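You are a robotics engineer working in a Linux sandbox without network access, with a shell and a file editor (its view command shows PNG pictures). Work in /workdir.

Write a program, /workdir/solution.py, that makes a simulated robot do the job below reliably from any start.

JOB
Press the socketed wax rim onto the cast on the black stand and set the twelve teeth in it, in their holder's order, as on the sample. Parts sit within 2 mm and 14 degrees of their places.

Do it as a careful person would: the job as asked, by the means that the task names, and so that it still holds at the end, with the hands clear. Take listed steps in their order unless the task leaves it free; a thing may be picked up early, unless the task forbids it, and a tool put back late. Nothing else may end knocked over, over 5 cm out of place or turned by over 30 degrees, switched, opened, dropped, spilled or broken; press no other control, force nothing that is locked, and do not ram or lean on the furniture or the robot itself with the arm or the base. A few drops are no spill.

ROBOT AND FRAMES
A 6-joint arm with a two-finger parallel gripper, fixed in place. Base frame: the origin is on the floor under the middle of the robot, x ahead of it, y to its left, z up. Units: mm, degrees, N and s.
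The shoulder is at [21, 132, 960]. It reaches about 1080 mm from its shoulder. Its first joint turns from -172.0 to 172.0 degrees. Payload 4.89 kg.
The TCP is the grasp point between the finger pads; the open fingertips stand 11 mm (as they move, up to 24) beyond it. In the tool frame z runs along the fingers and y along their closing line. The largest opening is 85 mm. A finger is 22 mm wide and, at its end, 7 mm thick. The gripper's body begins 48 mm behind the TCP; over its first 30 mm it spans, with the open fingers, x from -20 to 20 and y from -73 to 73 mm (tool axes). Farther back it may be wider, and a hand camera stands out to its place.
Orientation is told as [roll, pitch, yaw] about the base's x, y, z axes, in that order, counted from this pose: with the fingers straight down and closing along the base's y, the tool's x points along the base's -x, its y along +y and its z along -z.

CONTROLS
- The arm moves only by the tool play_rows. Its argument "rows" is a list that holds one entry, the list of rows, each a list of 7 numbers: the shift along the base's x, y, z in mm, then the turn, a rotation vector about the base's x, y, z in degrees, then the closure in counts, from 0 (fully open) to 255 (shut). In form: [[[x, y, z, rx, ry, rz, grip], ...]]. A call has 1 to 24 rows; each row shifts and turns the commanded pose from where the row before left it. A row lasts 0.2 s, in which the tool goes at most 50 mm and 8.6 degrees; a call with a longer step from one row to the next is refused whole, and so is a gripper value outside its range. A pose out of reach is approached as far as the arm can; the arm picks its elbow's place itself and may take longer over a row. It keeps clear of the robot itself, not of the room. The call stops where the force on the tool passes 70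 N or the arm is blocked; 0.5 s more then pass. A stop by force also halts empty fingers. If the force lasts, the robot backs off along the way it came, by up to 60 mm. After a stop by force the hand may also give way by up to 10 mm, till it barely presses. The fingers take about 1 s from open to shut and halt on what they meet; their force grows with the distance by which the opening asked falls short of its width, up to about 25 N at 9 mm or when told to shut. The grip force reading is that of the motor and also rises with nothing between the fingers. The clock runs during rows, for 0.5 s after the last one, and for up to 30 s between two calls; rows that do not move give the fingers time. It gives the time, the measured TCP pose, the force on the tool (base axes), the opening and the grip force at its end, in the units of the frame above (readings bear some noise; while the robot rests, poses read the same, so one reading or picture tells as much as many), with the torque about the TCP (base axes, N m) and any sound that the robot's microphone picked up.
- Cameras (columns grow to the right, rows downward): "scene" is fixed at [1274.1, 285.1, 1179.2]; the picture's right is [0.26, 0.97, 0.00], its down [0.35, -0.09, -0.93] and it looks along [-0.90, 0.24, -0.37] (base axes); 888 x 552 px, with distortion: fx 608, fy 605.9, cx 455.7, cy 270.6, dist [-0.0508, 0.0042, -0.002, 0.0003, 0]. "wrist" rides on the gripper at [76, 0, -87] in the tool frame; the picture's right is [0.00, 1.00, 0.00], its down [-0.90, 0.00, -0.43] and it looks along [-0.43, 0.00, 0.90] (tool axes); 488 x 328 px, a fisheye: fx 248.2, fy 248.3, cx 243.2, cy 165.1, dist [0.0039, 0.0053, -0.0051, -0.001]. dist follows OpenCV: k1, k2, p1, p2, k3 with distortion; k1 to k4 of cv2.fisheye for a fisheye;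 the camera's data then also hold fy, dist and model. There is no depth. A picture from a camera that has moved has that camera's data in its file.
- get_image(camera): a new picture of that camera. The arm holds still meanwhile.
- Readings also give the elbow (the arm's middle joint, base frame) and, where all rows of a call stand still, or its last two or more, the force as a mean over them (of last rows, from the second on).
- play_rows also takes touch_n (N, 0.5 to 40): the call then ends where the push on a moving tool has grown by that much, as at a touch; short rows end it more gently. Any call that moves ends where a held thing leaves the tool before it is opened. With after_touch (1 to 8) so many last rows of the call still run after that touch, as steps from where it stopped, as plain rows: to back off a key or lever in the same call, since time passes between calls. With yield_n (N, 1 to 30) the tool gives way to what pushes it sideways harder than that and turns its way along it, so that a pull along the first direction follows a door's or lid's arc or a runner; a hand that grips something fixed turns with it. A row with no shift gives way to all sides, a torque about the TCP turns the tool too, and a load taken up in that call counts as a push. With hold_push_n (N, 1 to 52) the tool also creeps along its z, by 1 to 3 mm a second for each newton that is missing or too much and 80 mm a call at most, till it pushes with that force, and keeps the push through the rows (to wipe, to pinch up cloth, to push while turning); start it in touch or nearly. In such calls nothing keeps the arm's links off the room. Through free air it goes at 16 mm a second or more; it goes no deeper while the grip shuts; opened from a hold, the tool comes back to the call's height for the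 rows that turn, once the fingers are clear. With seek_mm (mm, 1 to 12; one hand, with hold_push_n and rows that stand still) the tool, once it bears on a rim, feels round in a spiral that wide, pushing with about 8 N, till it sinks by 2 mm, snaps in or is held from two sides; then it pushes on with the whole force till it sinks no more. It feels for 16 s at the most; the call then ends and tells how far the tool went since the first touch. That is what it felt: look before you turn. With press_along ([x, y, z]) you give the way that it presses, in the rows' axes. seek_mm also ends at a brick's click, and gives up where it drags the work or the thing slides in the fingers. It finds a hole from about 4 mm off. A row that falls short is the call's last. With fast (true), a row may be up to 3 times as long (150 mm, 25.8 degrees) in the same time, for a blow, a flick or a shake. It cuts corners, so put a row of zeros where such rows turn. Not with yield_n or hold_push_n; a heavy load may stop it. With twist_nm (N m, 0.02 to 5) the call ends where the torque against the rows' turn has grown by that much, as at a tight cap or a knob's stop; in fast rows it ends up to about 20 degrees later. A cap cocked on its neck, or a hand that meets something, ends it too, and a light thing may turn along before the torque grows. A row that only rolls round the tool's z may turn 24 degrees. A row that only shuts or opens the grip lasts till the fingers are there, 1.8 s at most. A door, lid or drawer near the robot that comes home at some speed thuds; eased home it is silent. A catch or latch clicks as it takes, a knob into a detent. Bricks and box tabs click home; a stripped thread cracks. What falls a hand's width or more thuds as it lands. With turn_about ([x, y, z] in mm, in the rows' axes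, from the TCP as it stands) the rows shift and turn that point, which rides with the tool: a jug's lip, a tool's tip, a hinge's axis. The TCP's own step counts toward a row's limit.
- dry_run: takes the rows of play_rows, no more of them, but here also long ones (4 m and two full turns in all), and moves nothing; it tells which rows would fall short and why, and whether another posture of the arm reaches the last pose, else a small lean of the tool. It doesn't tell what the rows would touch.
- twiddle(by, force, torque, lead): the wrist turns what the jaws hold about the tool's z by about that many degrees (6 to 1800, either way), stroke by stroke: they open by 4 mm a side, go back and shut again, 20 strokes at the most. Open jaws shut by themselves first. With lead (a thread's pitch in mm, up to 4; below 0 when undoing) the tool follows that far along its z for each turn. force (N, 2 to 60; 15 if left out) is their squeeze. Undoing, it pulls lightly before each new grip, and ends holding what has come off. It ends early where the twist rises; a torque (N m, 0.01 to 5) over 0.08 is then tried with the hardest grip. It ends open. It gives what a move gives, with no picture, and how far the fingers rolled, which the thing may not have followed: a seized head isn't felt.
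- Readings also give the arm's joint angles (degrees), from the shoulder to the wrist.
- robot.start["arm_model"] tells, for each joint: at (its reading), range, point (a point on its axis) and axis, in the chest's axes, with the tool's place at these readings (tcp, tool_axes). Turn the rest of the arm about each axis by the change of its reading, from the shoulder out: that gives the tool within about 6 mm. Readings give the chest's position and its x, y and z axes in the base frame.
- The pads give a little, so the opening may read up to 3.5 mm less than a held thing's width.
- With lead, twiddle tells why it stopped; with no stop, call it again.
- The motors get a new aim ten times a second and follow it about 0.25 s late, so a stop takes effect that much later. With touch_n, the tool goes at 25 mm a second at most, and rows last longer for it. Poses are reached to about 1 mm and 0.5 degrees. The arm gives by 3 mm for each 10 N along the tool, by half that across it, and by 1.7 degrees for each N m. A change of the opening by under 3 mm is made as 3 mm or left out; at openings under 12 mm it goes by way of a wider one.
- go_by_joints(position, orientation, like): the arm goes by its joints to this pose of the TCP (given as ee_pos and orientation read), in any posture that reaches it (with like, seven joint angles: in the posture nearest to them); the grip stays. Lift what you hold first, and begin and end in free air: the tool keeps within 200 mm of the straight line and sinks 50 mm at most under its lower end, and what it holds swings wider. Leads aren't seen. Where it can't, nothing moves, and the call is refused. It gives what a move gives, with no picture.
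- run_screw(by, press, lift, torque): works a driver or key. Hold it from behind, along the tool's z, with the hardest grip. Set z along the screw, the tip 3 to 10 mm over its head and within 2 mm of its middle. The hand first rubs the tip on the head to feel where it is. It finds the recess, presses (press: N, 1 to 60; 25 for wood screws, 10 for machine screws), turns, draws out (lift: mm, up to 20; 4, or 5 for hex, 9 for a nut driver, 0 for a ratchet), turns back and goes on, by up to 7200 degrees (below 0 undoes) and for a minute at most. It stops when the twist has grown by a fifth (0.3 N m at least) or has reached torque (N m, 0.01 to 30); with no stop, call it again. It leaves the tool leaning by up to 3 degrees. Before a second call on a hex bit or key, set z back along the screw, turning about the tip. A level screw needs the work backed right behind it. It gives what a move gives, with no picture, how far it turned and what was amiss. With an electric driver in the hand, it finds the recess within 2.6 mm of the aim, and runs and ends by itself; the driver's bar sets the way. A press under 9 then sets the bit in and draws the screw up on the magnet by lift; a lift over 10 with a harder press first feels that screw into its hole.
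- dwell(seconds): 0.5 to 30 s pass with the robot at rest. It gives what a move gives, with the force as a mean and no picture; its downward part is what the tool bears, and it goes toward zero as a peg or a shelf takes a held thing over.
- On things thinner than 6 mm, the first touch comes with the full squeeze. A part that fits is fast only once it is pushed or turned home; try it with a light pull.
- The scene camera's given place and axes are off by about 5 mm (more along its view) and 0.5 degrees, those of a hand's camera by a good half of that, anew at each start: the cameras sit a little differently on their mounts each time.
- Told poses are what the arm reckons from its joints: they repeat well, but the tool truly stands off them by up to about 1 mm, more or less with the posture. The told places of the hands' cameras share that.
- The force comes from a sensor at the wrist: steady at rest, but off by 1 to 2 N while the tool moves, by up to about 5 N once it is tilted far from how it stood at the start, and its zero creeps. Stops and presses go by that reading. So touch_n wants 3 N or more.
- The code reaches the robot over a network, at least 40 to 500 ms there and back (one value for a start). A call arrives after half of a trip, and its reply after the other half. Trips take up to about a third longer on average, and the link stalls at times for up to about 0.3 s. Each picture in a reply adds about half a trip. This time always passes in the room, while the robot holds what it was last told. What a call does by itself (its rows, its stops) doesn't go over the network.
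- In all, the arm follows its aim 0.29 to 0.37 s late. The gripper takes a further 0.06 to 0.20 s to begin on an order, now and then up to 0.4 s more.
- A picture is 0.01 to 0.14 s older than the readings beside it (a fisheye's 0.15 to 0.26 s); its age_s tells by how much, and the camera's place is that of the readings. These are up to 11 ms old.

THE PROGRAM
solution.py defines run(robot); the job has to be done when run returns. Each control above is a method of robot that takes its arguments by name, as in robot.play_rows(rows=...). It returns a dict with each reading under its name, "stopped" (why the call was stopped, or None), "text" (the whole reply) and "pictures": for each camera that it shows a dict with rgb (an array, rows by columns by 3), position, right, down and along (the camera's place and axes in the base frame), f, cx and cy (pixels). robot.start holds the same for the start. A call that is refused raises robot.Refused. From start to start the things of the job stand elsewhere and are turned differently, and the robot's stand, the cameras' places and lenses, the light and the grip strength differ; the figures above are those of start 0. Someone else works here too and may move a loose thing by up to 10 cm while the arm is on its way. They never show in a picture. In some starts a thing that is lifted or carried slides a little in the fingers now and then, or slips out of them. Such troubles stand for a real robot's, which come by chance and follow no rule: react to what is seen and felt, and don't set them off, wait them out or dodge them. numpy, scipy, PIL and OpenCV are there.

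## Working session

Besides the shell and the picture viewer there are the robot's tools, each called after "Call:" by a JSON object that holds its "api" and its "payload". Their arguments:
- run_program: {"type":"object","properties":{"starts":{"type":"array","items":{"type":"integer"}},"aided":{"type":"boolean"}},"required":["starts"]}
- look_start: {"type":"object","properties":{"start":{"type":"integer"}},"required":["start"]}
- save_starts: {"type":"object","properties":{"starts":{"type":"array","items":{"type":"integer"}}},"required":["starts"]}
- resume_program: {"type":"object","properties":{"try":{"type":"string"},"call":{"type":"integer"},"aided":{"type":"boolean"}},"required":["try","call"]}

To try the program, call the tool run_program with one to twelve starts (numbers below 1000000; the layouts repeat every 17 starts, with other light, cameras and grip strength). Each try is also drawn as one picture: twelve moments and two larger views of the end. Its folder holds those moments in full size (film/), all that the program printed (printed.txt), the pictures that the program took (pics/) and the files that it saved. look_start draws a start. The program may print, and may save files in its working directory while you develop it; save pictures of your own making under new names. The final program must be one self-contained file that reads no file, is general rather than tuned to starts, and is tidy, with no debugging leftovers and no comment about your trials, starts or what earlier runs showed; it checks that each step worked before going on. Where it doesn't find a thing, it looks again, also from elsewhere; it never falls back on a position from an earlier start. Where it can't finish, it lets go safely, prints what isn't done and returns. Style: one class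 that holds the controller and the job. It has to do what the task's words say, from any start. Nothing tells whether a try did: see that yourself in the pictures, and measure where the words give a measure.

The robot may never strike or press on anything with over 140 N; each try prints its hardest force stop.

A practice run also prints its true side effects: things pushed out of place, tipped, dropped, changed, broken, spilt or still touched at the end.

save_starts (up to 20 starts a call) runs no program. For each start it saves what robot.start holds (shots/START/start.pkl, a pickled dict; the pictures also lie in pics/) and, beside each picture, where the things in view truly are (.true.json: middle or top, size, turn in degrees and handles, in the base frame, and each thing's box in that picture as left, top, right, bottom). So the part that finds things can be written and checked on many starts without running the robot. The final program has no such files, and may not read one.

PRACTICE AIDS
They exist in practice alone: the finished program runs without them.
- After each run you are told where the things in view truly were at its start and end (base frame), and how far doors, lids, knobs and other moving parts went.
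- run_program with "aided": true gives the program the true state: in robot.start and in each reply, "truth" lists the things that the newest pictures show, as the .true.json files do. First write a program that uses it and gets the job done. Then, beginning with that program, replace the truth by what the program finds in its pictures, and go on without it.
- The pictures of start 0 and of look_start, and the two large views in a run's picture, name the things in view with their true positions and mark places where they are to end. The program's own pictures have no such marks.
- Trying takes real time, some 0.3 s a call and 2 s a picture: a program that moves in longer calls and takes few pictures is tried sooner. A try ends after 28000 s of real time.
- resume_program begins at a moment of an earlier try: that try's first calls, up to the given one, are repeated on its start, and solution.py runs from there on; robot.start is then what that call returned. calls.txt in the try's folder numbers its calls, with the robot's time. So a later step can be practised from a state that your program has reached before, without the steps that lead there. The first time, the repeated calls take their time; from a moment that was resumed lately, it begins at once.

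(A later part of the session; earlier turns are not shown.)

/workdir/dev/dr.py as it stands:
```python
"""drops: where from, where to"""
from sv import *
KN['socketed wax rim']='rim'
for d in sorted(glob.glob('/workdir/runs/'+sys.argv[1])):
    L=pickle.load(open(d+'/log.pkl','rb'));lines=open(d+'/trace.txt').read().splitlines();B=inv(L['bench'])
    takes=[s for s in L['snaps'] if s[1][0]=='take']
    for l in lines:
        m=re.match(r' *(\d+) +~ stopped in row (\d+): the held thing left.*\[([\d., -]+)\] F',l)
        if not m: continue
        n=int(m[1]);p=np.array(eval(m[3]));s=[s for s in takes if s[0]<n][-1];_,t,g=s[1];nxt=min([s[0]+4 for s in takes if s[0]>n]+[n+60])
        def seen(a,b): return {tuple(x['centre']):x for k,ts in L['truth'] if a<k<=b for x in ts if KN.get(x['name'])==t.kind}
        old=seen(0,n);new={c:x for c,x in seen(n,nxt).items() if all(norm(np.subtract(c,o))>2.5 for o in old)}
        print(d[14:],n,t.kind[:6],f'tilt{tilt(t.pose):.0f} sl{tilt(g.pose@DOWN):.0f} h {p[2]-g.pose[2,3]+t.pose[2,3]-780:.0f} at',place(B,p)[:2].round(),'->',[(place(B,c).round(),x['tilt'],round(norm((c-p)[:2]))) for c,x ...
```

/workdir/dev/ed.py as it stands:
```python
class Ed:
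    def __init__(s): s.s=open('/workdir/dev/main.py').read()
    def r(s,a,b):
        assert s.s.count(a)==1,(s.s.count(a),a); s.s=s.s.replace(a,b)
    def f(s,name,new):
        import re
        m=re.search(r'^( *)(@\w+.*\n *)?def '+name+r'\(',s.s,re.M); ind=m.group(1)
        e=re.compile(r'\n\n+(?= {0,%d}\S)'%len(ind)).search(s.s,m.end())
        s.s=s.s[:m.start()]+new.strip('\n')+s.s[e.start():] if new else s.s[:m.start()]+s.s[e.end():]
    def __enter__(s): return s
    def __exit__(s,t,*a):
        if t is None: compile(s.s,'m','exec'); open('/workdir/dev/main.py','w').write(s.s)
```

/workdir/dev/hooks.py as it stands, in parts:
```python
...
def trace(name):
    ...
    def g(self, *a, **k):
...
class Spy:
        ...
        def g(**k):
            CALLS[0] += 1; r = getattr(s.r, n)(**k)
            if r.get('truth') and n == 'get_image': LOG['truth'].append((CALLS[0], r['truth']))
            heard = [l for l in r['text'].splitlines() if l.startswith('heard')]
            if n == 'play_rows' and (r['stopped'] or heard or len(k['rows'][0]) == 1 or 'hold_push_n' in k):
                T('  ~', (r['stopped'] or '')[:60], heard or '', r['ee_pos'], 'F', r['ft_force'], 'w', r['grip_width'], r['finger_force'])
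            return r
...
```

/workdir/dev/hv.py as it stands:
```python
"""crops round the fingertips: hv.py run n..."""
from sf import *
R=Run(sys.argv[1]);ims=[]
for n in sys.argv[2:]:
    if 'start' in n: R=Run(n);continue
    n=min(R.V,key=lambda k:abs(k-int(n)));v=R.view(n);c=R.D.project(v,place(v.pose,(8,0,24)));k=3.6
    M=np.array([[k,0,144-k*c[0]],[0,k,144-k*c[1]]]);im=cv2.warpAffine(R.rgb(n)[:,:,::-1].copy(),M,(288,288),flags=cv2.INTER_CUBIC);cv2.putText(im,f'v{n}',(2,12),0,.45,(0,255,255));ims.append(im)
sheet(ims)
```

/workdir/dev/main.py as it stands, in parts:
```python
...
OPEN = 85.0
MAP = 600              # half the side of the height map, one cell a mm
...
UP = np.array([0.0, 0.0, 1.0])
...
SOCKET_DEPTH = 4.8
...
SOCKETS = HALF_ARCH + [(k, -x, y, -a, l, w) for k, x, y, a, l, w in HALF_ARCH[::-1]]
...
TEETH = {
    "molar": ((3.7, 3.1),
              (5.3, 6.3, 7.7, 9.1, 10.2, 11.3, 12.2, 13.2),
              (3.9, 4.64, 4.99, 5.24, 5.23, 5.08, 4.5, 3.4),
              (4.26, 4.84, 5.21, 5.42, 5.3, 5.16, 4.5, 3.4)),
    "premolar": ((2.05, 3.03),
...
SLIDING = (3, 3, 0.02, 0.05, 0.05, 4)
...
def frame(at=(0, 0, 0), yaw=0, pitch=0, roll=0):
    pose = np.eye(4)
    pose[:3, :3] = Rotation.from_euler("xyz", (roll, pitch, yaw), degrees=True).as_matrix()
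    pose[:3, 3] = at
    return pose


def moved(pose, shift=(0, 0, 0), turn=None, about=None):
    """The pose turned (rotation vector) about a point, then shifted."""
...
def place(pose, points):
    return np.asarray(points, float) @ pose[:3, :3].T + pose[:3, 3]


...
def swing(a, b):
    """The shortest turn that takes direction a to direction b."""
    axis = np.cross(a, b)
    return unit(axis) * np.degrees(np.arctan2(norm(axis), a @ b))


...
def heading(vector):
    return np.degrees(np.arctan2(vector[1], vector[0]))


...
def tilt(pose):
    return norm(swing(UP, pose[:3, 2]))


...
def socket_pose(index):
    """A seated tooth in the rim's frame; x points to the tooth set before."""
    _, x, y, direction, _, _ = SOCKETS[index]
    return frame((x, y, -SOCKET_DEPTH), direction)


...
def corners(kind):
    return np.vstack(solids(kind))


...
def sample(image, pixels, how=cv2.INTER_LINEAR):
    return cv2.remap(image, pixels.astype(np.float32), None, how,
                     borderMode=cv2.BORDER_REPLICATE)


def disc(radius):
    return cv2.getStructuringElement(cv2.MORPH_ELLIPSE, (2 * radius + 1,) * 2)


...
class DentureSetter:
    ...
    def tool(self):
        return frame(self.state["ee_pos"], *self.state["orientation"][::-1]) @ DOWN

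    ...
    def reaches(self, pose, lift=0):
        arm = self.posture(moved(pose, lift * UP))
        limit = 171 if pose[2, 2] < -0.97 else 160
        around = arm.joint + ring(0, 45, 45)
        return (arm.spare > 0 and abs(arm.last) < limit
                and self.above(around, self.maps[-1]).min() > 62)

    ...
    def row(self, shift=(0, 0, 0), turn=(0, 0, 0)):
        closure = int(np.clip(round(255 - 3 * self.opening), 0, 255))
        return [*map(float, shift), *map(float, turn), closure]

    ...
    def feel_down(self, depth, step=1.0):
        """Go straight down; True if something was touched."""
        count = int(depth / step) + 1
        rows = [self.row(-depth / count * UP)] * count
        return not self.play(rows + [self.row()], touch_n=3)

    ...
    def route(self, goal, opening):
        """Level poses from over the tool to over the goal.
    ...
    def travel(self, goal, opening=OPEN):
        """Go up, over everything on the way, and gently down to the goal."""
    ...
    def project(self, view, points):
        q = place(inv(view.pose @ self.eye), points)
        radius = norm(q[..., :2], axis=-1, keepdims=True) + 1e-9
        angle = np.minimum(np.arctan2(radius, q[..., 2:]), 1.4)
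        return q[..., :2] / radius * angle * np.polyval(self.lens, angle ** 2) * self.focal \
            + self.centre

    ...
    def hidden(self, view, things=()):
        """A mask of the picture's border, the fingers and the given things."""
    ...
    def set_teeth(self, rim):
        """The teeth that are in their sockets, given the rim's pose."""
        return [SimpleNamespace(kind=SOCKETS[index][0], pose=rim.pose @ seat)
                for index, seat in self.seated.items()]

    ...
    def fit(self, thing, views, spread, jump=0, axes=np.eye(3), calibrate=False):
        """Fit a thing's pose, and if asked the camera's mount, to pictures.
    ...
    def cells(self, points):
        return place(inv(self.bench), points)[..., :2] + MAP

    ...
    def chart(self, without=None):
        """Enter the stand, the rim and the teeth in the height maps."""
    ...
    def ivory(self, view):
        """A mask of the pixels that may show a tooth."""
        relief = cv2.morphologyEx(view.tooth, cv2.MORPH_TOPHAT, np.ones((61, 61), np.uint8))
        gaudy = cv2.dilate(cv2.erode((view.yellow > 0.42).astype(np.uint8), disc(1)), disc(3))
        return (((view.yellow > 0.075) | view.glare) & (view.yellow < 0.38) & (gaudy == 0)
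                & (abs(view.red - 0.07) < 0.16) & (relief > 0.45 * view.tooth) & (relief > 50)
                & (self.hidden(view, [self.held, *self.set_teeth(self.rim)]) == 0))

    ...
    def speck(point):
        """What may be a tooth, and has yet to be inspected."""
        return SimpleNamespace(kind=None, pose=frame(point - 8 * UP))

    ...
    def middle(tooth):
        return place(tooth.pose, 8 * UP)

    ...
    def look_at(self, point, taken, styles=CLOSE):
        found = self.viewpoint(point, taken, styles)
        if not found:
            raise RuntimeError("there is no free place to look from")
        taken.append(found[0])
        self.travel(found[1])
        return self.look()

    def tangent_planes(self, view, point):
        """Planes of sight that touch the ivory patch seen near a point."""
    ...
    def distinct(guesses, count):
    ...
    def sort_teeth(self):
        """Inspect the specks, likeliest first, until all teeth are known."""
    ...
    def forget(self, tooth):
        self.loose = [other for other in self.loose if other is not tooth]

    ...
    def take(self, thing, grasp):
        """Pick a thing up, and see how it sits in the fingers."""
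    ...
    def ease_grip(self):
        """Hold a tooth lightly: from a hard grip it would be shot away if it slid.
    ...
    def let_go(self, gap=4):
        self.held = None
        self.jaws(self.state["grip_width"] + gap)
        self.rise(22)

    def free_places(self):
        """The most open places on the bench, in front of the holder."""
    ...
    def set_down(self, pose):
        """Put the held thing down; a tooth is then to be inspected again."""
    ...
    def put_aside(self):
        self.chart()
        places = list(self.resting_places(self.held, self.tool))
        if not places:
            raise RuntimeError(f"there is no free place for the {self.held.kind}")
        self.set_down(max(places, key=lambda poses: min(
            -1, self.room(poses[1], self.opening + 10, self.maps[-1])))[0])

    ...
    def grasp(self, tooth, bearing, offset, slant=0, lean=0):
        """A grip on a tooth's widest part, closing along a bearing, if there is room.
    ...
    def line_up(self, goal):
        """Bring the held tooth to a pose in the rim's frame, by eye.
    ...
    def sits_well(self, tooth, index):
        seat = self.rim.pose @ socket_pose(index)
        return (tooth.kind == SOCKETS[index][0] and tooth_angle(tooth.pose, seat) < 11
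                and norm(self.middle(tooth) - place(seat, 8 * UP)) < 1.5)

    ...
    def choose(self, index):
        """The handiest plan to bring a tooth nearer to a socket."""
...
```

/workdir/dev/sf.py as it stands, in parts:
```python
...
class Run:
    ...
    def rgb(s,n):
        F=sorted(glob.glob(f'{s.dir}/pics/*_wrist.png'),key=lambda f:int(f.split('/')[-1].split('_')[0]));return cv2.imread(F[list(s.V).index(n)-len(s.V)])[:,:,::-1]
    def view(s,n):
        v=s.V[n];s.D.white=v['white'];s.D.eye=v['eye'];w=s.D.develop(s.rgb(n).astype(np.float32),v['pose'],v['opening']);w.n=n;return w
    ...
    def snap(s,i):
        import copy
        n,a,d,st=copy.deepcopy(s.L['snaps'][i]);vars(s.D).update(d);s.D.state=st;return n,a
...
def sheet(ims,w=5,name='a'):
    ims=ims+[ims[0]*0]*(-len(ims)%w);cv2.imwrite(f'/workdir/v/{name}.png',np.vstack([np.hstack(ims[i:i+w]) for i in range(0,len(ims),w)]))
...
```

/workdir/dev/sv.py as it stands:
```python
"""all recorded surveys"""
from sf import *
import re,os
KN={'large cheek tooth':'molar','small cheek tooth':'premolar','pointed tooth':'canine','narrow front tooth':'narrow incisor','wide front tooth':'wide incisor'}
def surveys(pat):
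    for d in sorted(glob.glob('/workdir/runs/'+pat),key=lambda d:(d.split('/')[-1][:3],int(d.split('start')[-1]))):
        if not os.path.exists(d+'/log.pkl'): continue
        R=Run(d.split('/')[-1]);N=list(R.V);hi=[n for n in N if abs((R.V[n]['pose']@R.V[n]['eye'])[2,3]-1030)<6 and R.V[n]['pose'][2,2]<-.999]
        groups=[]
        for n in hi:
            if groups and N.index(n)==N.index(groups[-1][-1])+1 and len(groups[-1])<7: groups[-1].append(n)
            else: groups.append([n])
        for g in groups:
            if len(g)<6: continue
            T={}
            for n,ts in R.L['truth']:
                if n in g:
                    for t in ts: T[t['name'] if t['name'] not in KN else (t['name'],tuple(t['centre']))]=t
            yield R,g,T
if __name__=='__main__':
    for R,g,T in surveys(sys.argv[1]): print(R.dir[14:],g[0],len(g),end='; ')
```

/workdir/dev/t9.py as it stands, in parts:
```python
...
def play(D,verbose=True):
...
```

```bash
cd /workdir/dev; python gr.py '024*' . 1; python dr.py '024*' | grep -v ' rim '; for s in 4 2 7; do grep -B1 -E '!! .*slipped' ../runs/024_start$s/trace.txt | grep '~' | cut -c1-150; done
```

```text
024/0 327 wide i tilt95 cl[1.  0.1 0. ] sl0 dz0.0 w [] [] tries 0 (' is not where it was', '331')
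024/2 235 premol tilt0 cl[0. 1. 0.] sl0 tip4.6 off8 w 9.2 18.3 tries 0 (' slipped out of the fing', '253')
024/2 402 premol tilt0 cl[0. 1. 0.] sl0 tip5.3 off8 w 9.2 18.5 tries 8 (' did not go into its soc', '544')
024/2 932 premol tilt0 cl[0. 1. 0.] sl0 tip6.2 off8 w 9.2 18.5 tries 0 (' slipped out of the fing', '950')
024/3 185 molar tilt0 cl[0. 1. 0.] sl0 tip5.2 off8 w [] [] tries 0 (' is not where it was', '188')
024/4 185 molar tilt0 cl[0. 1. 0.] sl0 tip5.1 off-8 w 10.9 18.9 tries 0 (' slipped out of the fing', '203')
024/4 300 canine tilt0 cl[0. 1. 0.] sl0 tip5.6 off8 w 7.7 28.3 tries 0 (' slipped out of the fing', '318')
024/4 387 wide i tilt0 cl[0. 1. 0.] sl0 tip4.7 off8 w 6.1 35.1 tries 0 (' slipped out of the fing', '409')
024/4 451 wide i tilt0 cl[0. 1. 0.] sl0 tip5.6 off8 w 6.1 34.8 tries 8 (' did not go into its soc', '594')
024/4 682 wide i tilt1 cl[0. 1. 0.] sl0 tip5.2 off8 w 6.1 35.2 tries 8 (' did not go into its soc', '825')
024/4 896 wide i tilt0 cl[0. 1. 0.] sl0 tip4.6 off8 w 6.4 34.6 tries 8 (' did not go into its soc', '1043')
024/4 1133 wide i tilt0 cl[0. 1. 0.] sl0 tip5.2 off8 w 6.1 35.2 tries 8 (' did not go into its soc', '1279')
024/4 1357 wide i tilt0 cl[0. 1. 0.] sl0 tip5.3 off8 w 6.1 35.2 tries 8 (' did not go into its soc', '1501')
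024/7 400 wide i tilt0 cl[0. 1. 0.] sl0 tip5.0 off8 w 5.9 38.5 tries 8 (' did not go into its soc', '495')
024/7 554 wide i tilt0 cl[0. 1. 0.] sl0 tip4.4 off8 w 6.5 38.4 tries 8 (' did not go into its soc', '636')
024/7 740 wide i tilt103 cl[1.  0.1 0. ] sl62 dz0.0 w [] [] tries 0 (' was not gripped as plan', '750')
024/7 1000 canine tilt0 cl[0. 1. 0.] sl0 tip6.1 off8 w 7.6 33.5 tries 8 (' did not go into its soc', '1089')
024/7 1218 premol tilt0 cl[0. 1. 0.] sl0 tip7.7 off8 w 8.8 29.7 tries 0 (' slipped out of the fing', '1233')
024_start0 193 molar tilt0 sl0 h 8 at [-61. -30.] -> [(array([-55., -27.,  35.]), 0, 7), (array([ -14., -140.,   87.]), 0, 119), (array([ -14., -140.,   74.]), 0, 119), (array([ -14., -140.,   67.]), 0, 119)]
024_start4 203 molar tilt0 sl0 h 80 at [  17. -115.] -> [(array([  19., -108.,   67.]), 0, 7)]
024_start4 318 canine tilt0 sl0 h 81 at [   5. -138.] -> [(array([  11., -131.,   69.]), 0, 9)]
024_start4 409 wide i tilt0 sl0 h 80 at [ -10. -145.] -> [(array([  -1., -142.,   68.]), 0, 10)]
024_start7 1090 canine tilt0 sl0 h 103 at [-104.  -65.] -> [(array([-66., -80.,   4.]), 79, 41)]
024_start7 1233 premol tilt0 sl0 h 82 at [  26. -164.] -> [(array([  31., -160.,   67.]), 0, 7)]
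 203     ~ stopped in row 1: the held thing left the tool; the commande  [617.4, 493.5, 889.6] F [0.8, 0.3, 0.0] w 4.0 0.0
 318     ~ stopped in row 1: the held thing left the tool; the commande  [593.4, 485.7, 890.8] F [0.7, 0.2, -0.2] w 4.0 0.0
 409     ~ stopped in row 1: the held thing left the tool; the commande  [577.2, 491.1, 889.2] F [0.1, 0.7, -0.4] w 0.0 7.7
 253     ~   [607.4, 416.7, 889.5] F [-1.4, -0.4, 0.8] w 4.4 0.1
 950     ~   [652.3, 425.3, 891.9] F [-1.1, -1.1, 0.2] w 5.2 0.0
1090    ~ stopped in row 18: the held thing left the tool; the command ['heard: thud'] [673.5, 513.1, 912.2] F [0.1, -0.1, 1.1] w 2.3 0.0
1233     ~ stopped in row 1: the held thing left the tool; the commande  [695.1, 351.7, 893.5] F [0.0, 0.2, 1.3] w 3.6 0.1
```

```bash
cd /workdir/dev && grep -E 'set_tooth|take <|insert|!! |check_socket|inspect' ../runs/024_start2/trace.txt | awk '$1>=235 && $1<=680' | cut -c1-120 | uniq | head -30; echo; for n in 400 554 1000; do grep -A70 -E "^ *$n +take <" ../runs/024_start7/trace.txt | grep -E 'take <|stopped|insert' | sed 's/stopped in row.*much a//' | cut -c1-150 | head -6; done; python hv.py 024_start7 414 419 421 572 576 578 1014 1018 1020 024_start2 420
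```

```text
 235 set_tooth 1
 235  take <premolar [783.79 309.23 780.65] yaw 103.7 tilt 0.3> <grasp [781.84 317.33 810.15] yaw 103.7 tilt 0.0 op 16.3
 249  insert [21.41  3.03 -4.8 ] yaw -105.6 tilt 0.0
 253   !! the premolar slipped out of the fingers
 253  !! the premolar slipped out of the fingers
 273 set_tooth 1
 273   inspect <None [797.47 500.56 782.43] yaw 0.0 tilt 0.0>
 282   inspect <None [608.48 409.44 843.21] yaw 0.0 tilt 0.0>
 296   inspect <None [582.54 366.49 770.59] yaw 0.0 tilt 0.0>
 320   inspect <None [608.89 410.   842.07] yaw 0.0 tilt 0.0>
 333   inspect <None [582.99 366.52 770.84] yaw 0.0 tilt 0.0>
 342   inspect <None [797.52 502.   779.03] yaw 0.0 tilt 0.0>
 365   inspect <None [608.52 409.78 842.98] yaw 0.0 tilt 0.0>
 379   inspect <None [797.69 502.44 775.18] yaw 0.0 tilt 0.0>
 391   inspect <None [804.49 514.65 771.4 ] yaw 0.0 tilt 0.0>
 391   inspect <None [775.78 198.36 788.75] yaw 0.0 tilt 0.0>
 402   inspect <None [864.74 447.59 774.16] yaw 0.0 tilt 0.0>
 402   inspect <None [858.65 213.52 787.4 ] yaw 0.0 tilt 0.0>
 402  take <premolar [631.31 559.72 780.69] yaw 9.0 tilt 0.0> <grasp [639.51 561.02 810.19] yaw 9.0 tilt 0.0 op 16.3 cos
 413  insert [21.41  3.03 -4.8 ] yaw -105.6 tilt 0.0
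 544   !! the premolar did not go into its socket
 544  !! the premolar did not go into its socket
 571 set_tooth 1
 571   inspect <None [609.03 409.95 841.81] yaw 0.0 tilt 0.0>
 588   inspect <None [797.01 505.68 784.15] yaw 0.0 tilt 0.0>
 597   inspect <None [798.73 496.01 778.43] yaw 0.0 tilt 0.0>
 605   inspect <None [582.08 527.26 778.83] yaw 0.0 tilt 0.0>
 615 set_tooth 2
 615  take <premolar [665.25 556.34 780.72] yaw 70.1 tilt 0.4> <grasp [668.12 564.1  810.22] yaw 70.1 tilt 0.0 op 16.3 c
 626  insert [19.06 -4.2  -4.8 ] yaw -111.0 tilt 0.0

 400  take <wide incisor [691.92 558.46 788.36] yaw 77.8 tilt 0.2> <grasp [693.65 566.57 817.87] yaw 77.8 tilt 0.0 op 13.5 cost 0.0>
 413  insert [ -4.68 -23.04  -4.8 ] yaw 155.7 tilt 0.0
 423      ~   [719.0, 350.8, 874.5] F [0.4, -0.2, 0.6] w 5.9 38.4
 430      ~   [718.7, 350.5, 875.2] F [1.3, 0.1, 0.6] w 5.9 38.3
 439      ~   [718.5, 350.0, 874.0] F [0.7, 0.1, 0.5] w 5.9 37.8
 448      ~   [719.0, 350.3, 874.9] F [1.0, -0.1, 0.4] w 5.9 38.2
 554  take <wide incisor [652.06 472.86 780.31] yaw 89.9 tilt 0.4> <grasp [652.12 481.17 809.81] yaw 89.9 tilt 0.0 op 13.5 cost 0.0>
 566  insert [ -4.68 -23.04  -4.8 ] yaw 155.7 tilt 0.0
 582      ~   [719.1, 350.1, 874.5] F [0.9, 0.4, 1.6] w 5.9 38.2
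 587      ~   [719.3, 350.3, 874.7] F [1.2, 0.0, 1.1] w 5.9 38.3
 594      ~   [719.1, 350.2, 874.5] F [0.9, 0.2, 1.0] w 5.9 38.3
 603      ~   [719.3, 351.0, 874.5] F [0.9, 0.4, 1.2] w 5.9 38.6
1000  take <canine [779.07 477.17 788.25] yaw 48.2 tilt 0.1> <grasp [784.61 483.35 817.87] yaw 48.2 tilt 0.0 op 15.0 cost 0.2>
1011  insert [-15.68 -11.47  -4.8 ] yaw 119.0 tilt 0.0
1019      ~   [703.1, 350.2, 875.8] F [0.0, -0.2, 2.1] w 7.6 29.4
1022      ~   [702.9, 350.1, 875.9] F [-0.3, 0.0, 1.6] w 7.6 29.5
1035      ~   [702.2, 349.0, 874.9] F [-0.2, 0.4, 1.5] w 7.6 29.6
1050      ~   [703.8, 348.8, 876.1] F [-0.1, 0.2, 0.8] w 7.6 29.4
```

View /workdir/v/a.png

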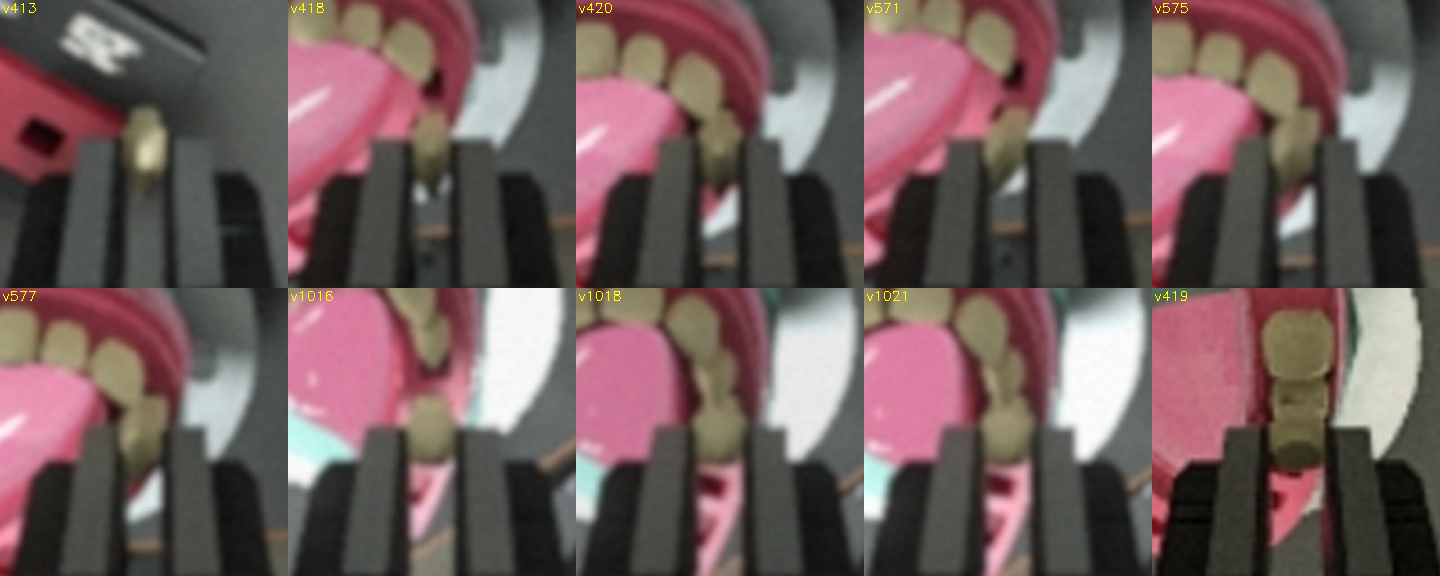

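```bash
cd /workdir/dev && python - <<'E'
from ed import Ed
with Ed() as e:
    e.f('ease_grip',''); e.f('squeeze','')
    e.r("""                if (self.state["grip_width"] < self.width - 2.5
                        or "left the tool" in (self.state["stopped"] or "")):
                    self.held = None
""","""                if self.state["finger_force"] < 3:
                    self.let_go()
""")
    e.r("self.opening = self.width = OPEN","self.opening = OPEN")
    e.r("""(3.4 if thing is self.rim else 4.2))
        self.width = self.state["grip_width"]
        if not grasp.widths[0] - 1.3 < self.width < grasp.widths[1] + 1.5:
""","""(3.4 if thing is self.rim else 2.8))
        if (self.state["finger_force"] < 5
                or not grasp.widths[0] - 1.3 < self.state["grip_width"] < grasp.widths[1] + 1.5):
""")
    e.r("""        if thing is not self.rim:
            self.ease_grip()
""","")
    e.r("""        self.feel_down(15)
        if self.held.pose[2, 3] > pose[2, 3] + 7:
""","""        if not self.feel_down(22) or self.held.pose[2, 3] > pose[2, 3] + 7:
""")
    e.f('insert','''
    def carry_up(self, goal):
        """Bring the held tooth over the stand, rising well away from the bench's edge."""
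        x, y = self.cells(self.cast.pose[:3, 3]) - MAP
        offset = place(goal, self.hold[:3, 3]) - goal[:3, 3]
        for dx in sorted(range(-120, 121, 30), key=lambda dx: abs(dx) + abs(
                x + dx + MAP - self.cells(self.held.pose[:3, 3])[0]) / 2):
            spot = place(self.bench, (x + dx, max(-45, y + np.sqrt(max(0, 85 ** 2 - dx ** 2))), 25))
            halt = moved(goal, spot - offset - goal[:3, 3])
            halt[2, 3] = self.route(halt, self.opening)[-1][2, 3]
            if self.reaches(halt, 70) and halt[2, 3] + offset[2] < spot[2] + 20:
                self.travel(halt)
                break
        self.travel(goal)

    def insert(self, goal):
        """Lower the held tooth to a pose in the rim's frame and let it go.

        A tooth that will not go in may have slid, and is put down for a new grip.
        """
        hover = moved(goal, (SOCKET_DEPTH + 2) * UP)
        self.carry_up(moved(self.rim.pose @ hover @ inv(self.hold), 13 * UP))
        for along in (0, 0, 0.5, -0.5):
            self.line_up(hover @ frame((along, 0, 0)))
            rim_top = self.rim.pose[2, 3]
            self.feel_down(self.held.pose[2, 3] - rim_top + SOCKET_DEPTH + 2.5, 0.7)
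            if rim_top - self.held.pose[2, 3] > SOCKET_DEPTH - 2.5:
                self.let_go()
                return
            self.play([self.row(3 * UP), self.row()])
        self.put_aside()
''')
    e.f('check_socket','''
    def check_socket(self, index):
        """Look from two sides at a socket that a tooth was brought to."""
        seat = self.rim.pose @ socket_pose(index)
        self.chart()
        self.loose = [t for t in self.loose if norm(self.middle(t) - place(seat, 8 * UP)) > 7]
        taken = []
        views = [self.look_at(place(seat, 12 * UP), taken) for _ in range(2)]
        if self.fit(self.rim, views, SLIDING, 6) > 0.6:
            raise RuntimeError("the rim is not where it was")
        tooth = SimpleNamespace(kind=SOCKETS[index][0], pose=self.rim.pose @ socket_pose(index))
        if self.fit(tooth, views, (1, 1, 2, 4, 4, 3), 4) > 0.55 or not self.sits_well(tooth, index):
            tooth = self.speck(place(seat, 8 * UP))
        self.loose.append(tooth)
        self.unchecked.discard(index)
''')
    e.f('set_tooth','''
    def set_tooth(self, index):
        for _ in range(10):
            if index in self.unchecked:
                self.check_socket(index)
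            if any(tooth.kind is None for tooth in self.loose):
                self.sort_teeth()
            for tooth in self.loose:
                if self.sits_well(tooth, index):
                    self.seated[index] = inv(self.rim.pose) @ tooth.pose
                    self.forget(tooth)
                    return
            plan = self.choose(index)
            self.chart(without=plan.tooth)
            self.take(plan.tooth, plan.grasp)
            if plan.inserts:
                self.unchecked.add(index)
                self.insert(plan.goal)
            else:
                self.set_down(plan.goal)
        raise RuntimeError(f"the {SOCKETS[index][0]} does not sit in its socket")
''')
    e.r("""        self.seated = {}
""","""        self.seated = {}
        self.unchecked = set()
""")
    e.r("range(-170, -59, 10)","range(-140, -59, 10)")
    e.r("key=lambda c: norm(c - stand) / 20 - min(space[c[1], c[0]], 70)):","key=lambda c: (norm(c - stand) - 3 * c[1]) / 20\n                           - min(space[c[1], c[0]], 60)):")
E
grep -h -A3 check_socket ../runs/02[124]_*/trace.txt | grep -v '<rim' | grep -o 'misfit [0-9.]*' | sort | uniq -c | tail -12; python t9.py | cut -c1-260
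```

```text
     10 misfit 0.18
     14 misfit 0.19
      2 misfit 0.20
      1 misfit 0.21
      4 misfit 0.22
      2 misfit 0.23
      1 misfit 0.24
      2 misfit 0.25
      1 misfit 0.26
      1 misfit 0.27
      1 misfit 0.28
      1 misfit 0.34
0 5:move3.1(sl0/0 at[-182  -57] room0.0 4s) 5:raise4.4(sl62/33 at[-130  -21] room5.5 0s) 5:set0.1 6:move5.9(sl0/0 at[-183  -55] room0.2 2s) 6:raise4.5(sl62/34 at[-130  -21] room5.4 0s) 6:set0.1 7:move0.0(sl0/0 at[-190  -60] room5.1 0s) 11:move9.1(sl20/20 at[-1
1 4:set1.0 6:move5.4(sl0/0 at[-93 -86] room0.4 2s) 6:raise4.2(sl62/33 at[-128  -19] room7.0 0s) 6:set2.6 7:move5.0(sl0/0 at[-93 -86] room0.2 2s) 7:raise6.3(sl62/39 at[-128  -19] room3.3 0s) 7:set0.1 11:set0.1
2 7:move6.0(sl0/0 at[-212  -61] room0.2 2s) 7:raise5.6(sl62/32 at[  1 -21] room2.9 0s) 7:set0.1 8:move7.1(sl20/20 at[-220  -60] room5.2 0s)
3 6:set1.0 7:move3.8(sl0/0 at[-183  -56] room0.3 2s) 7:raise6.3(sl62/39 at[-126  -25] room3.2 0s) 7:set0.1 10:set1.0
4 0:set2.5 1:set2.5 7:move6.4(sl0/0 at[-175  -54] room0.4 2s) 7:raise6.2(sl62/38 at[-121  -16] room3.6 0s) 7:set0.1 9:set4.3 10:move11.7(sl0/0 at[-173  -58] room0.2 1s) 10:raise2.8(sl62/18 at[-100  -16] room4.3 0s) 10:set0.1
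7 2:set2.5 6:raise5.4(sl62/33 at[-124  -20] room5.4 0s) 6:set0.1 7:move3.9(sl0/0 at[-63 -86] room0.6 2s) 7:raise5.4(sl62/34 at[-61 -20] room2.6 0s) 7:set2.6 8:set0.2 9:set4.1 10:set4.2 11:set2.5
8 1:set2.5 2:set2.5 3:set2.5 7:raise5.3(sl62/34 at[-123  -10] room4.1 0s) 7:set0.1 11:!!no loose molar was found []
9 7:move5.2(sl0/0 at[-133  -87] room0.3 3s) 7:raise4.9(sl62/27 at[-124  -24] room3.0 0s) 10:set4.0
11 6:move4.7(sl0/0 at[-180  -60] room8.1 0s) 7:move3.8(sl0/0 at[-173  -56] room0.5 2s) 7:raise5.3(sl62/33 at[-122  -18] room4.2 0s) 7:set0.1 8:move0.0(sl0/0 at[-180  -60] room5.1 0s) 9:move0.0(sl0/0 at[-180  -60] room5.1 1s) 10:move2.6(sl0/0 at[-180  -60] room
12 1:set2.5 2:set2.5 7:move3.8(sl0/0 at[-184  -54] room0.2 2s) 7:raise6.2(sl62/38 at[-126  -21] room3.3 0s) 7:set0.1 10:set4.3
13 6:set1.0 7:move6.3(sl0/0 at[-182  -59] room0.4 1s) 7:raise5.4(sl62/34 at[-127  -22] room4.1 0s) 7:set0.1 10:set2.0
14 5:set0.1 6:move5.4(sl0/0 at[-184  -54] room0.4 1s) 6:raise4.4(sl62/33 at[-125  -17] room5.6 0s) 6:set0.1 7:move5.2(sl0/0 at[-184  -55] room0.5 2s) 7:raise6.2(sl62/38 at[-125  -17] room3.2 0s) 7:set2.6 8:set1.0
15 6:move2.3(sl0/0 at[-200  -60] room5.1 0s) 7:move3.7(sl0/0 at[-193  -57] room0.5 2s) 7:raise5.3(sl62/34 at[-130  -28] room4.1 0s) 7:set0.1
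16 2:set2.5 3:set2.5 7:move3.4(sl0/0 at[-183  -56] room0.3 2s) 7:raise5.3(sl62/34 at[-132  -21] room4.1 0s) 7:set0.1 8:move10.8(sl0/0 at[-183  -54] room0.6 2s) 8:raise3.5(sl62/23 at[-132  -21] room3.7 0s) 8:set0.1
```

```bash
cd /workdir/dev && python - <<'E'
from ed import Ed
with Ed() as e:
    e.r("> 0.55 or not self.sits_well(tooth, index):","> 0.5:")
E
for n in 282 320 365 571; do grep -A10 -E "^ *$n +inspect" ../runs/024_start2/trace.txt | awk 'NR>1 && /inspect/{exit} {print}' | cut -c1-190; done; grep -E "inspect <None \[58[3-9].* 48[4-9]" -A4 ../runs/024_start4/trace.txt | cut -c1-190 | head
```

```text
 282   inspect <None [608.48 409.44 843.21] yaw 0.0 tilt 0.0>
 288    recognise (v284,v286,v288) [608.48 409.44 851.21] {}
 288     -> (<narrow incisor [610.71 409.44 841.56] yaw 104.8 tilt 0.1 m=0.50>,<narrow incisor [602.77 409.7  851.59] yaw 90.1 tilt 95.3 m=0.63>)
 290    recognise (v284,v286,v288,v290) [610.7  409.44 849.56] {}
 290     -> (<narrow incisor [610.85 409.48 841.52] yaw 97.2 tilt 0.1 m=0.44>,<canine [618.67 410.8  848.32] yaw -76.1 tilt 80.0 m=0.66>)
 293    recognise (v284,v286,v288,v290,v293) [610.86 409.46 849.52] {}
 293     -> (<narrow incisor [610.96 409.26 841.05] yaw 83.0 tilt 0.3 m=0.53>,<canine [618.09 411.88 847.92] yaw -142.8 tilt 77.9 m=0.60>)
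 296    recognise (v284,v286,v288,v290,v293,v296) [611.   409.27 849.05] {}
 296     -> (<premolar [617.65 412.03 847.87] yaw -69.2 tilt 74.5 m=0.53>,<narrow incisor [610.7  409.5  841.33] yaw 106.4 tilt 0.1 m=0.59>)
 320   inspect <None [608.89 410.   842.07] yaw 0.0 tilt 0.0>
 326    recognise (v322,v324,v326) [608.89 410.   850.07] {}
 326     -> (<canine [609.77 408.73 840.75] yaw 3.6 tilt 0.1 m=0.43>,<narrow incisor [610.53 409.43 841.59] yaw 110.5 tilt 0.1 m=0.48>)
 328    recognise (v322,v324,v326,v328) [609.78 408.71 848.75] {}
 328     -> (<canine [609.83 408.72 840.76] yaw 2.5 tilt 0.1 m=0.42>,<narrow incisor [610.73 409.37 841.54] yaw 109.5 tilt 0.1 m=0.48>)
 331    recognise (v322,v324,v326,v328,v331) [609.85 408.71 848.76] {}
 331     -> (<premolar [617.71 412.21 848.21] yaw -67.9 tilt 77.2 m=0.49>,<narrow incisor [610.65 409.35 841.25] yaw 106.5 tilt 0.1 m=0.58>)
 333    recognise (v322,v324,v326,v328,v331,v333) [610.47 409.28 849.98] {}
 333     -> (<premolar [617.7  412.14 848.26] yaw -68.4 tilt 77.3 m=0.51>,<canine [618.02 411.58 848.07] yaw -159.7 tilt 77.1 m=0.62>)
 365   inspect <None [608.52 409.78 842.98] yaw 0.0 tilt 0.0>
 371    recognise (v367,v369,v371) [608.52 409.78 850.98] {}
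 371     -> (<canine [609.47 408.9  840.31] yaw 6.6 tilt 0.2 m=0.50>,<narrow incisor [610.32 409.59 841.3 ] yaw 100.4 tilt 0.2 m=0.53>)
 373    recognise (v367,v369,v371,v373) [609.49 408.88 848.31] {}
 373     -> (<canine [609.61 408.86 840.45] yaw 2.2 tilt 0.1 m=0.50>,<narrow incisor [610.26 409.6  841.43] yaw 98.7 tilt 0.2 m=0.53>)
 376    recognise (v367,v369,v371,v373,v376) [609.62 408.85 848.45] {}
 376     -> (<canine [609.8  408.92 840.47] yaw 13.2 tilt 0.2 m=0.51>,<premolar [617.91 411.36 847.16] yaw -74.5 tilt 72.7 m=0.52>)
 379    recognise (v367,v369,v371,v373,v376,v379) [609.77 408.93 848.47] {}
 379     -> (<canine [609.22 408.76 841.12] yaw 27.8 tilt 0.3 m=0.55>,<narrow incisor [607.93 409.08 842.68] yaw 140.9 tilt 0.5 m=0.59>)
 571   inspect <None [609.03 409.95 841.81] yaw 0.0 tilt 0.0>
 580    recognise (v574,v577,v580) [609.03 409.95 849.81] {}
 580     -> (<narrow incisor [610.77 409.83 841.42] yaw 105.4 tilt 0.1 m=0.46>,<premolar [618.82 410.28 848.94] yaw -82.9 tilt 82.4 m=0.50>)
 583    recognise (v574,v577,v580,v583) [610.76 409.83 849.42] {}
 583     -> (<narrow incisor [610.65 409.97 841.33] yaw -176.4 tilt 0.2 m=0.56>,<canine [609.65 409.61 840.75] yaw 171.8 tilt 0.0 m=0.60>)
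 585    recognise (v574,v577,v580,v583,v585) [610.67 409.98 849.33] {}
 585     -> (<premolar [609.55 409.77 841.2 ] yaw 81.1 tilt 0.1 m=0.45>,<canine [609.63 409.78 840.68] yaw 47.0 tilt 0.3 m=0.53>)
 588    recognise (v574,v577,v580,v583,v585,v588) [609.54 409.77 849.2 ] {}
 588     -> (<premolar [609.7  409.25 841.03] yaw 101.7 tilt 0.5 m=0.32>,<narrow incisor [609.87 409.53 842.  ] yaw 60.7 tilt 0.2 m=0.60>)
 439   inspect <None [584.75 486.81 843.55] yaw 0.0 tilt 0.0>
 445    recognise (v441,v443,v445) [584.75 486.81 851.55] {}
 445     -> (<narrow incisor [584.5  487.69 841.89] yaw 161.6 tilt 0.5 m=0.35>,<premolar [585.47 486.92 842.67] yaw 41.3 tilt 0.1 m=0.62>)
 447    recognise (v441,v443,v445,v447) [584.54 487.74 849.89] {}
 447     -> (<narrow incisor [584.51 487.67 841.89] yaw 161.5 tilt 0.6 m=0.34>,<premolar [585.38 487.1  842.6 ] yaw 36.8 tilt 0.1 m=0.59>)
```

```bash
cd /workdir/dev && cat > iv.py <<'E'
"""ivory masks round a point: iv.py run x,y,z n..."""
from sf import *
R=Run(sys.argv[1]);p=np.array(eval(sys.argv[2]),float);N=[int(n) for n in sys.argv[3:]]
R.snap(max(i for i,s in enumerate(R.L['snaps']) if s[0]<N[0]));D=R.D;D.held=None;ims=[]
for n in N:
    v=R.view(n);c=D.project(v,p);k=2.4
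    M=np.array([[k,0,144-k*c[0]],[0,k,144-k*c[1]]]);im=cv2.warpAffine(R.rgb(n)[:,:,::-1].copy(),M,(288,288),flags=cv2.INTER_CUBIC)
    m=cv2.warpAffine(D.ivory(v).astype(np.uint8),M,(288,288),flags=0);cv2.drawContours(im,cv2.findContours(m,1,1)[0],-1,(0,255,0),1);cv2.putText(im,f'v{n}',(2,12),0,.45,(0,255,255));ims.append(im)
sheet(ims)
E
python iv.py 024_start2 609,409,850 284 286 288 290 293 296 322 324 326 328
```

```text
(no output)
```

View /workdir/v/a.png

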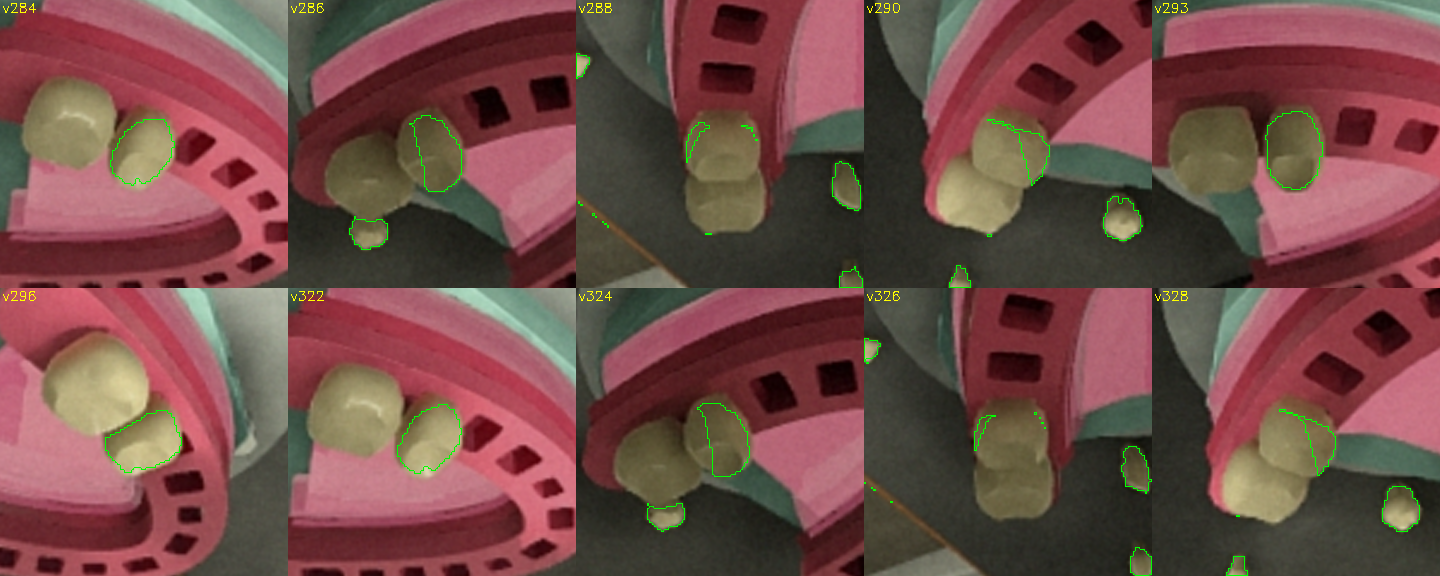

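```bash
cd /workdir/dev && python - <<'E'
from ed import Ed
with Ed() as e:
    e.r("""        return np.c_[planes, planes @ (origin - point)]
""","""        covered = cv2.dilate(self.hidden(view, self.set_teeth(self.rim)), disc(4))
        whole = sample(covered, touch[None], cv2.INTER_NEAREST)[0] == 0
        if point[2] > self.rim.pose[2, 3]:
            whole &= planes[:, 2] > -0.3
        return np.c_[planes, planes @ (origin - point)][whole]
""")
    e.f('guesses','''
    def guesses(self, planes, point, kinds, stances):
        """Teeth that fit between the planes, best first."""
        normals, offsets = planes[:, :3], planes[:, 3]
        found = []
        for kind, (pitch, roll), yaw in product(kinds, stances, range(0, 360, 10)):
            roll += 18 * (roll > 0 and "incisor" in kind)
            pose = frame(point, yaw, pitch, roll) @ frame(-8 * UP)
            gaps = offsets - ((place(pose, corners(kind)) - point) @ normals.T).max(0)
            miss = np.zeros(len(gaps))
            for _ in range(3):
                weighted = normals.T / (1 + (miss / 0.5) ** 2)
                shift = np.linalg.solve(weighted @ normals + 0.01 * np.eye(3), weighted @ gaps)
                miss = gaps - normals @ shift
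            found.append(SimpleNamespace(kind=kind, pose=moved(pose, shift),
                                         misfit=np.log1p((miss / 0.4) ** 2).sum()))
        return self.distinct(found, 7)
''')
    e.f('recognise','''
    def recognise(self, views, point):
        """The two best explanations of the tooth that is seen near a point."""
        planes = [self.tangent_planes(view, point) for view in views]
        planes = [found for found in planes if found is not None]
        if len(planes) < 2:
            return []
        kinds = self.missing() if point[2] > self.bench[2, 3] + 33 else TEETH
        guesses = []
        for stances in (RESTING, LEANING):
            for guess in self.guesses(np.vstack(planes), point, kinds, stances):
                lean = 20 if stances is LEANING else 0.5 if tilt(guess.pose) < 45 else 4
                guess.misfit = (self.fit(guess, views, (2, 2, 2, lean, lean, 15))
                                + 0.05 * (stances is LEANING))
                guesses.append(guess)
            if min(guess.misfit for guess in guesses) < 0.25:
                break
        return self.distinct(guesses, 2)

    def missing(self):
        """How many teeth of each kind are not accounted for."""
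        return (Counter(socket[0] for socket in SOCKETS)
                - Counter(tooth.kind for tooth in self.loose + self.set_teeth(self.rim)))
''')
    e.r("self.recognise(views, point, TEETH)","self.recognise(views, point)")
    e.r("from functools","from collections import Counter\nfrom functools")
    e.r("if sum(t.kind is not None for t in self.loose) + len(self.seated) < len(SOCKETS):","if self.missing():")
    e.r("if len(self.loose) + len(self.seated) >= len(SOCKETS):","if not self.missing():")
    e.r("""# Holder: its base""","""# Pitch and roll of a tooth that stands or lies, and of one that leans or is upside down.
RESTING = ((0, 0), (80, 0), (0, 80))
LEANING = ((30, 0), (0, 25), (55, 0), (0, 50), (115, 0), (0, 110), (45, 90), (180, 0))

# Holder: its base""")
    e.r("best[0].misfit < 0.5:","best[0].misfit < 0.45:")
    e.f('resting_places','''
    def resting_places(self, thing, tool):
        """Poses of a thing put down in the open, and of the tool that holds it.

        A thing that leans is set upright; a tooth on its head is laid on its side.
        """
        turn = swing(thing.pose[:3, 2], UP) * (tilt(thing.pose) < 45)
        if tilt(thing.pose) > 135:
            turn = 2 * swing(tool[:3, 2], -UP)
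        for spot, yaw in product(self.free_places(), sorted(range(-150, 181, 30), key=abs)):
            pose = moved(moved(thing.pose, turn=turn), turn=yaw * UP)
            points = place(pose, corners(thing.kind))
            pose = moved(pose, spot - (*points[:, :2].mean(0), points[:, 2].min()))
            holding = pose @ inv(thing.pose) @ tool
            if self.reaches(holding, 22):
                yield pose, holding
''')
    e.r("""        standing = tilt(tooth.pose) < 45
        along = heading(tooth.pose[:3, 0 if standing else 2])
        styles = [(offset, 0) for offset in (0, 5, -5, 8, -8, 10.5, -10.5)]
        styles += [(-11 * np.sign(slant), slant) for slant in (20, -20, 40, -40)]
""","""        lying = 45 < tilt(tooth.pose) < 135
        along = heading(tooth.pose[:3, 2 if lying else 0])
        styles = [(-11, 40), (11, -40)]
        if tilt(tooth.pose) < 135:
            styles += [(-11, 20), (11, -20), *product((0, 5, -5, 8, -8, 10.5, -10.5), [0])]
""")
    e.r("lengthwise = not standing and abs","lengthwise = lying and abs")
E
cat > t11.py <<'E'
"""replay recognitions"""
from sv import *
import time
for d in sorted(glob.glob('/workdir/runs/'+sys.argv[1])):
    R=Run(d.split('/')[-1]);L=open(d+'/trace.txt').read().splitlines();ok=[]
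    for i,l in enumerate(L):
        m=re.match(r' *(\d+) +recognise \((.*?)\) \[(.*?)\]',l)
        if not m or (len(sys.argv)<3 and 'recognise' in L[i+2]): continue
        N=[int(x[1:]) for x in m[2].split(',')];p=np.array(m[3].split(),float)
        if len(sys.argv)>2 and p[2]<815: continue
        R.snap(min([i for i,s in enumerate(R.L['snaps']) if s[0]>=N[-1]]+[len(R.L['snaps'])-1]));D=R.D;D.held=None
        D.loose=[t for t in D.loose if norm(D.middle(t)-p)>9];D.seated={k:s for k,s in D.seated.items() if norm(place(D.rim.pose@s,8*UP)-p)>5}
        if not D.missing(): D.loose=[]
        b=D.recognise([R.view(n) for n in N],p)
        T=[x for k,ts in R.L['truth'] if k in N for x in ts if x['name'] in KN and norm(x['centre']-p)<10]
        if T and b and KN[T[0]['name']]==b[0].kind and b[0].misfit<.25 and abs(T[0]['tilt']-tilt(b[0].pose))<5: ok.append(b[0].misfit);continue
        if not T and not b: continue
        print(d[14:],m[1],len(N),T and (T[0]['name'],T[0]['tilt'],T[0]['yaw']),[(g.kind,round(tilt(g.pose)),round(heading(g.pose[:3,0])),round(float(g.misfit),2)) for g in b])
    print(d[14:],len(ok),'ok')
E
python t11.py '024_start[24]' 1; python t11.py '022*'
```

```text
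024_start2 296 6 ('large cheek tooth', 0, -69.0) [('premolar', 0, 105, 0.18), ('premolar', 0, 1, 0.45)]
024_start2 328 4 ('large cheek tooth', 0, -69.0) [('premolar', 0, 106, 0.15), ('premolar', 0, -9, 0.28)]
024_start2 331 5 ('large cheek tooth', 0, -69.0) [('premolar', 0, 104, 0.18), ('premolar', 0, -6, 0.36)]
024_start2 373 4 ('large cheek tooth', 0, -69.0) [('premolar', 0, 104, 0.18), ('premolar', 0, -8, 0.37)]
024_start2 376 5 ('large cheek tooth', 0, -69.0) [('premolar', 0, 106, 0.2), ('premolar', 0, 175, 0.37)]
024_start2 379 6 ('large cheek tooth', 0, -69.0) [('premolar', 0, 105, 0.2), ('premolar', 0, -2, 0.53)]
024_start2 11 ok
024_start4 356 3 ('small cheek tooth', 0, -158.0) [('canine', 0, 12, 0.09), ('canine', 0, 103, 0.25)]
024_start4 5 ok
022_start11 18 ok
022_start14 17 ok
022_start2 24 ok
022_start4 1376 6 [] [('premolar', 81, 20, 0.87), ('premolar', 78, -22, 0.87)]
022_start4 18 ok
022_start5 17 ok
022_start8 15 ok
```

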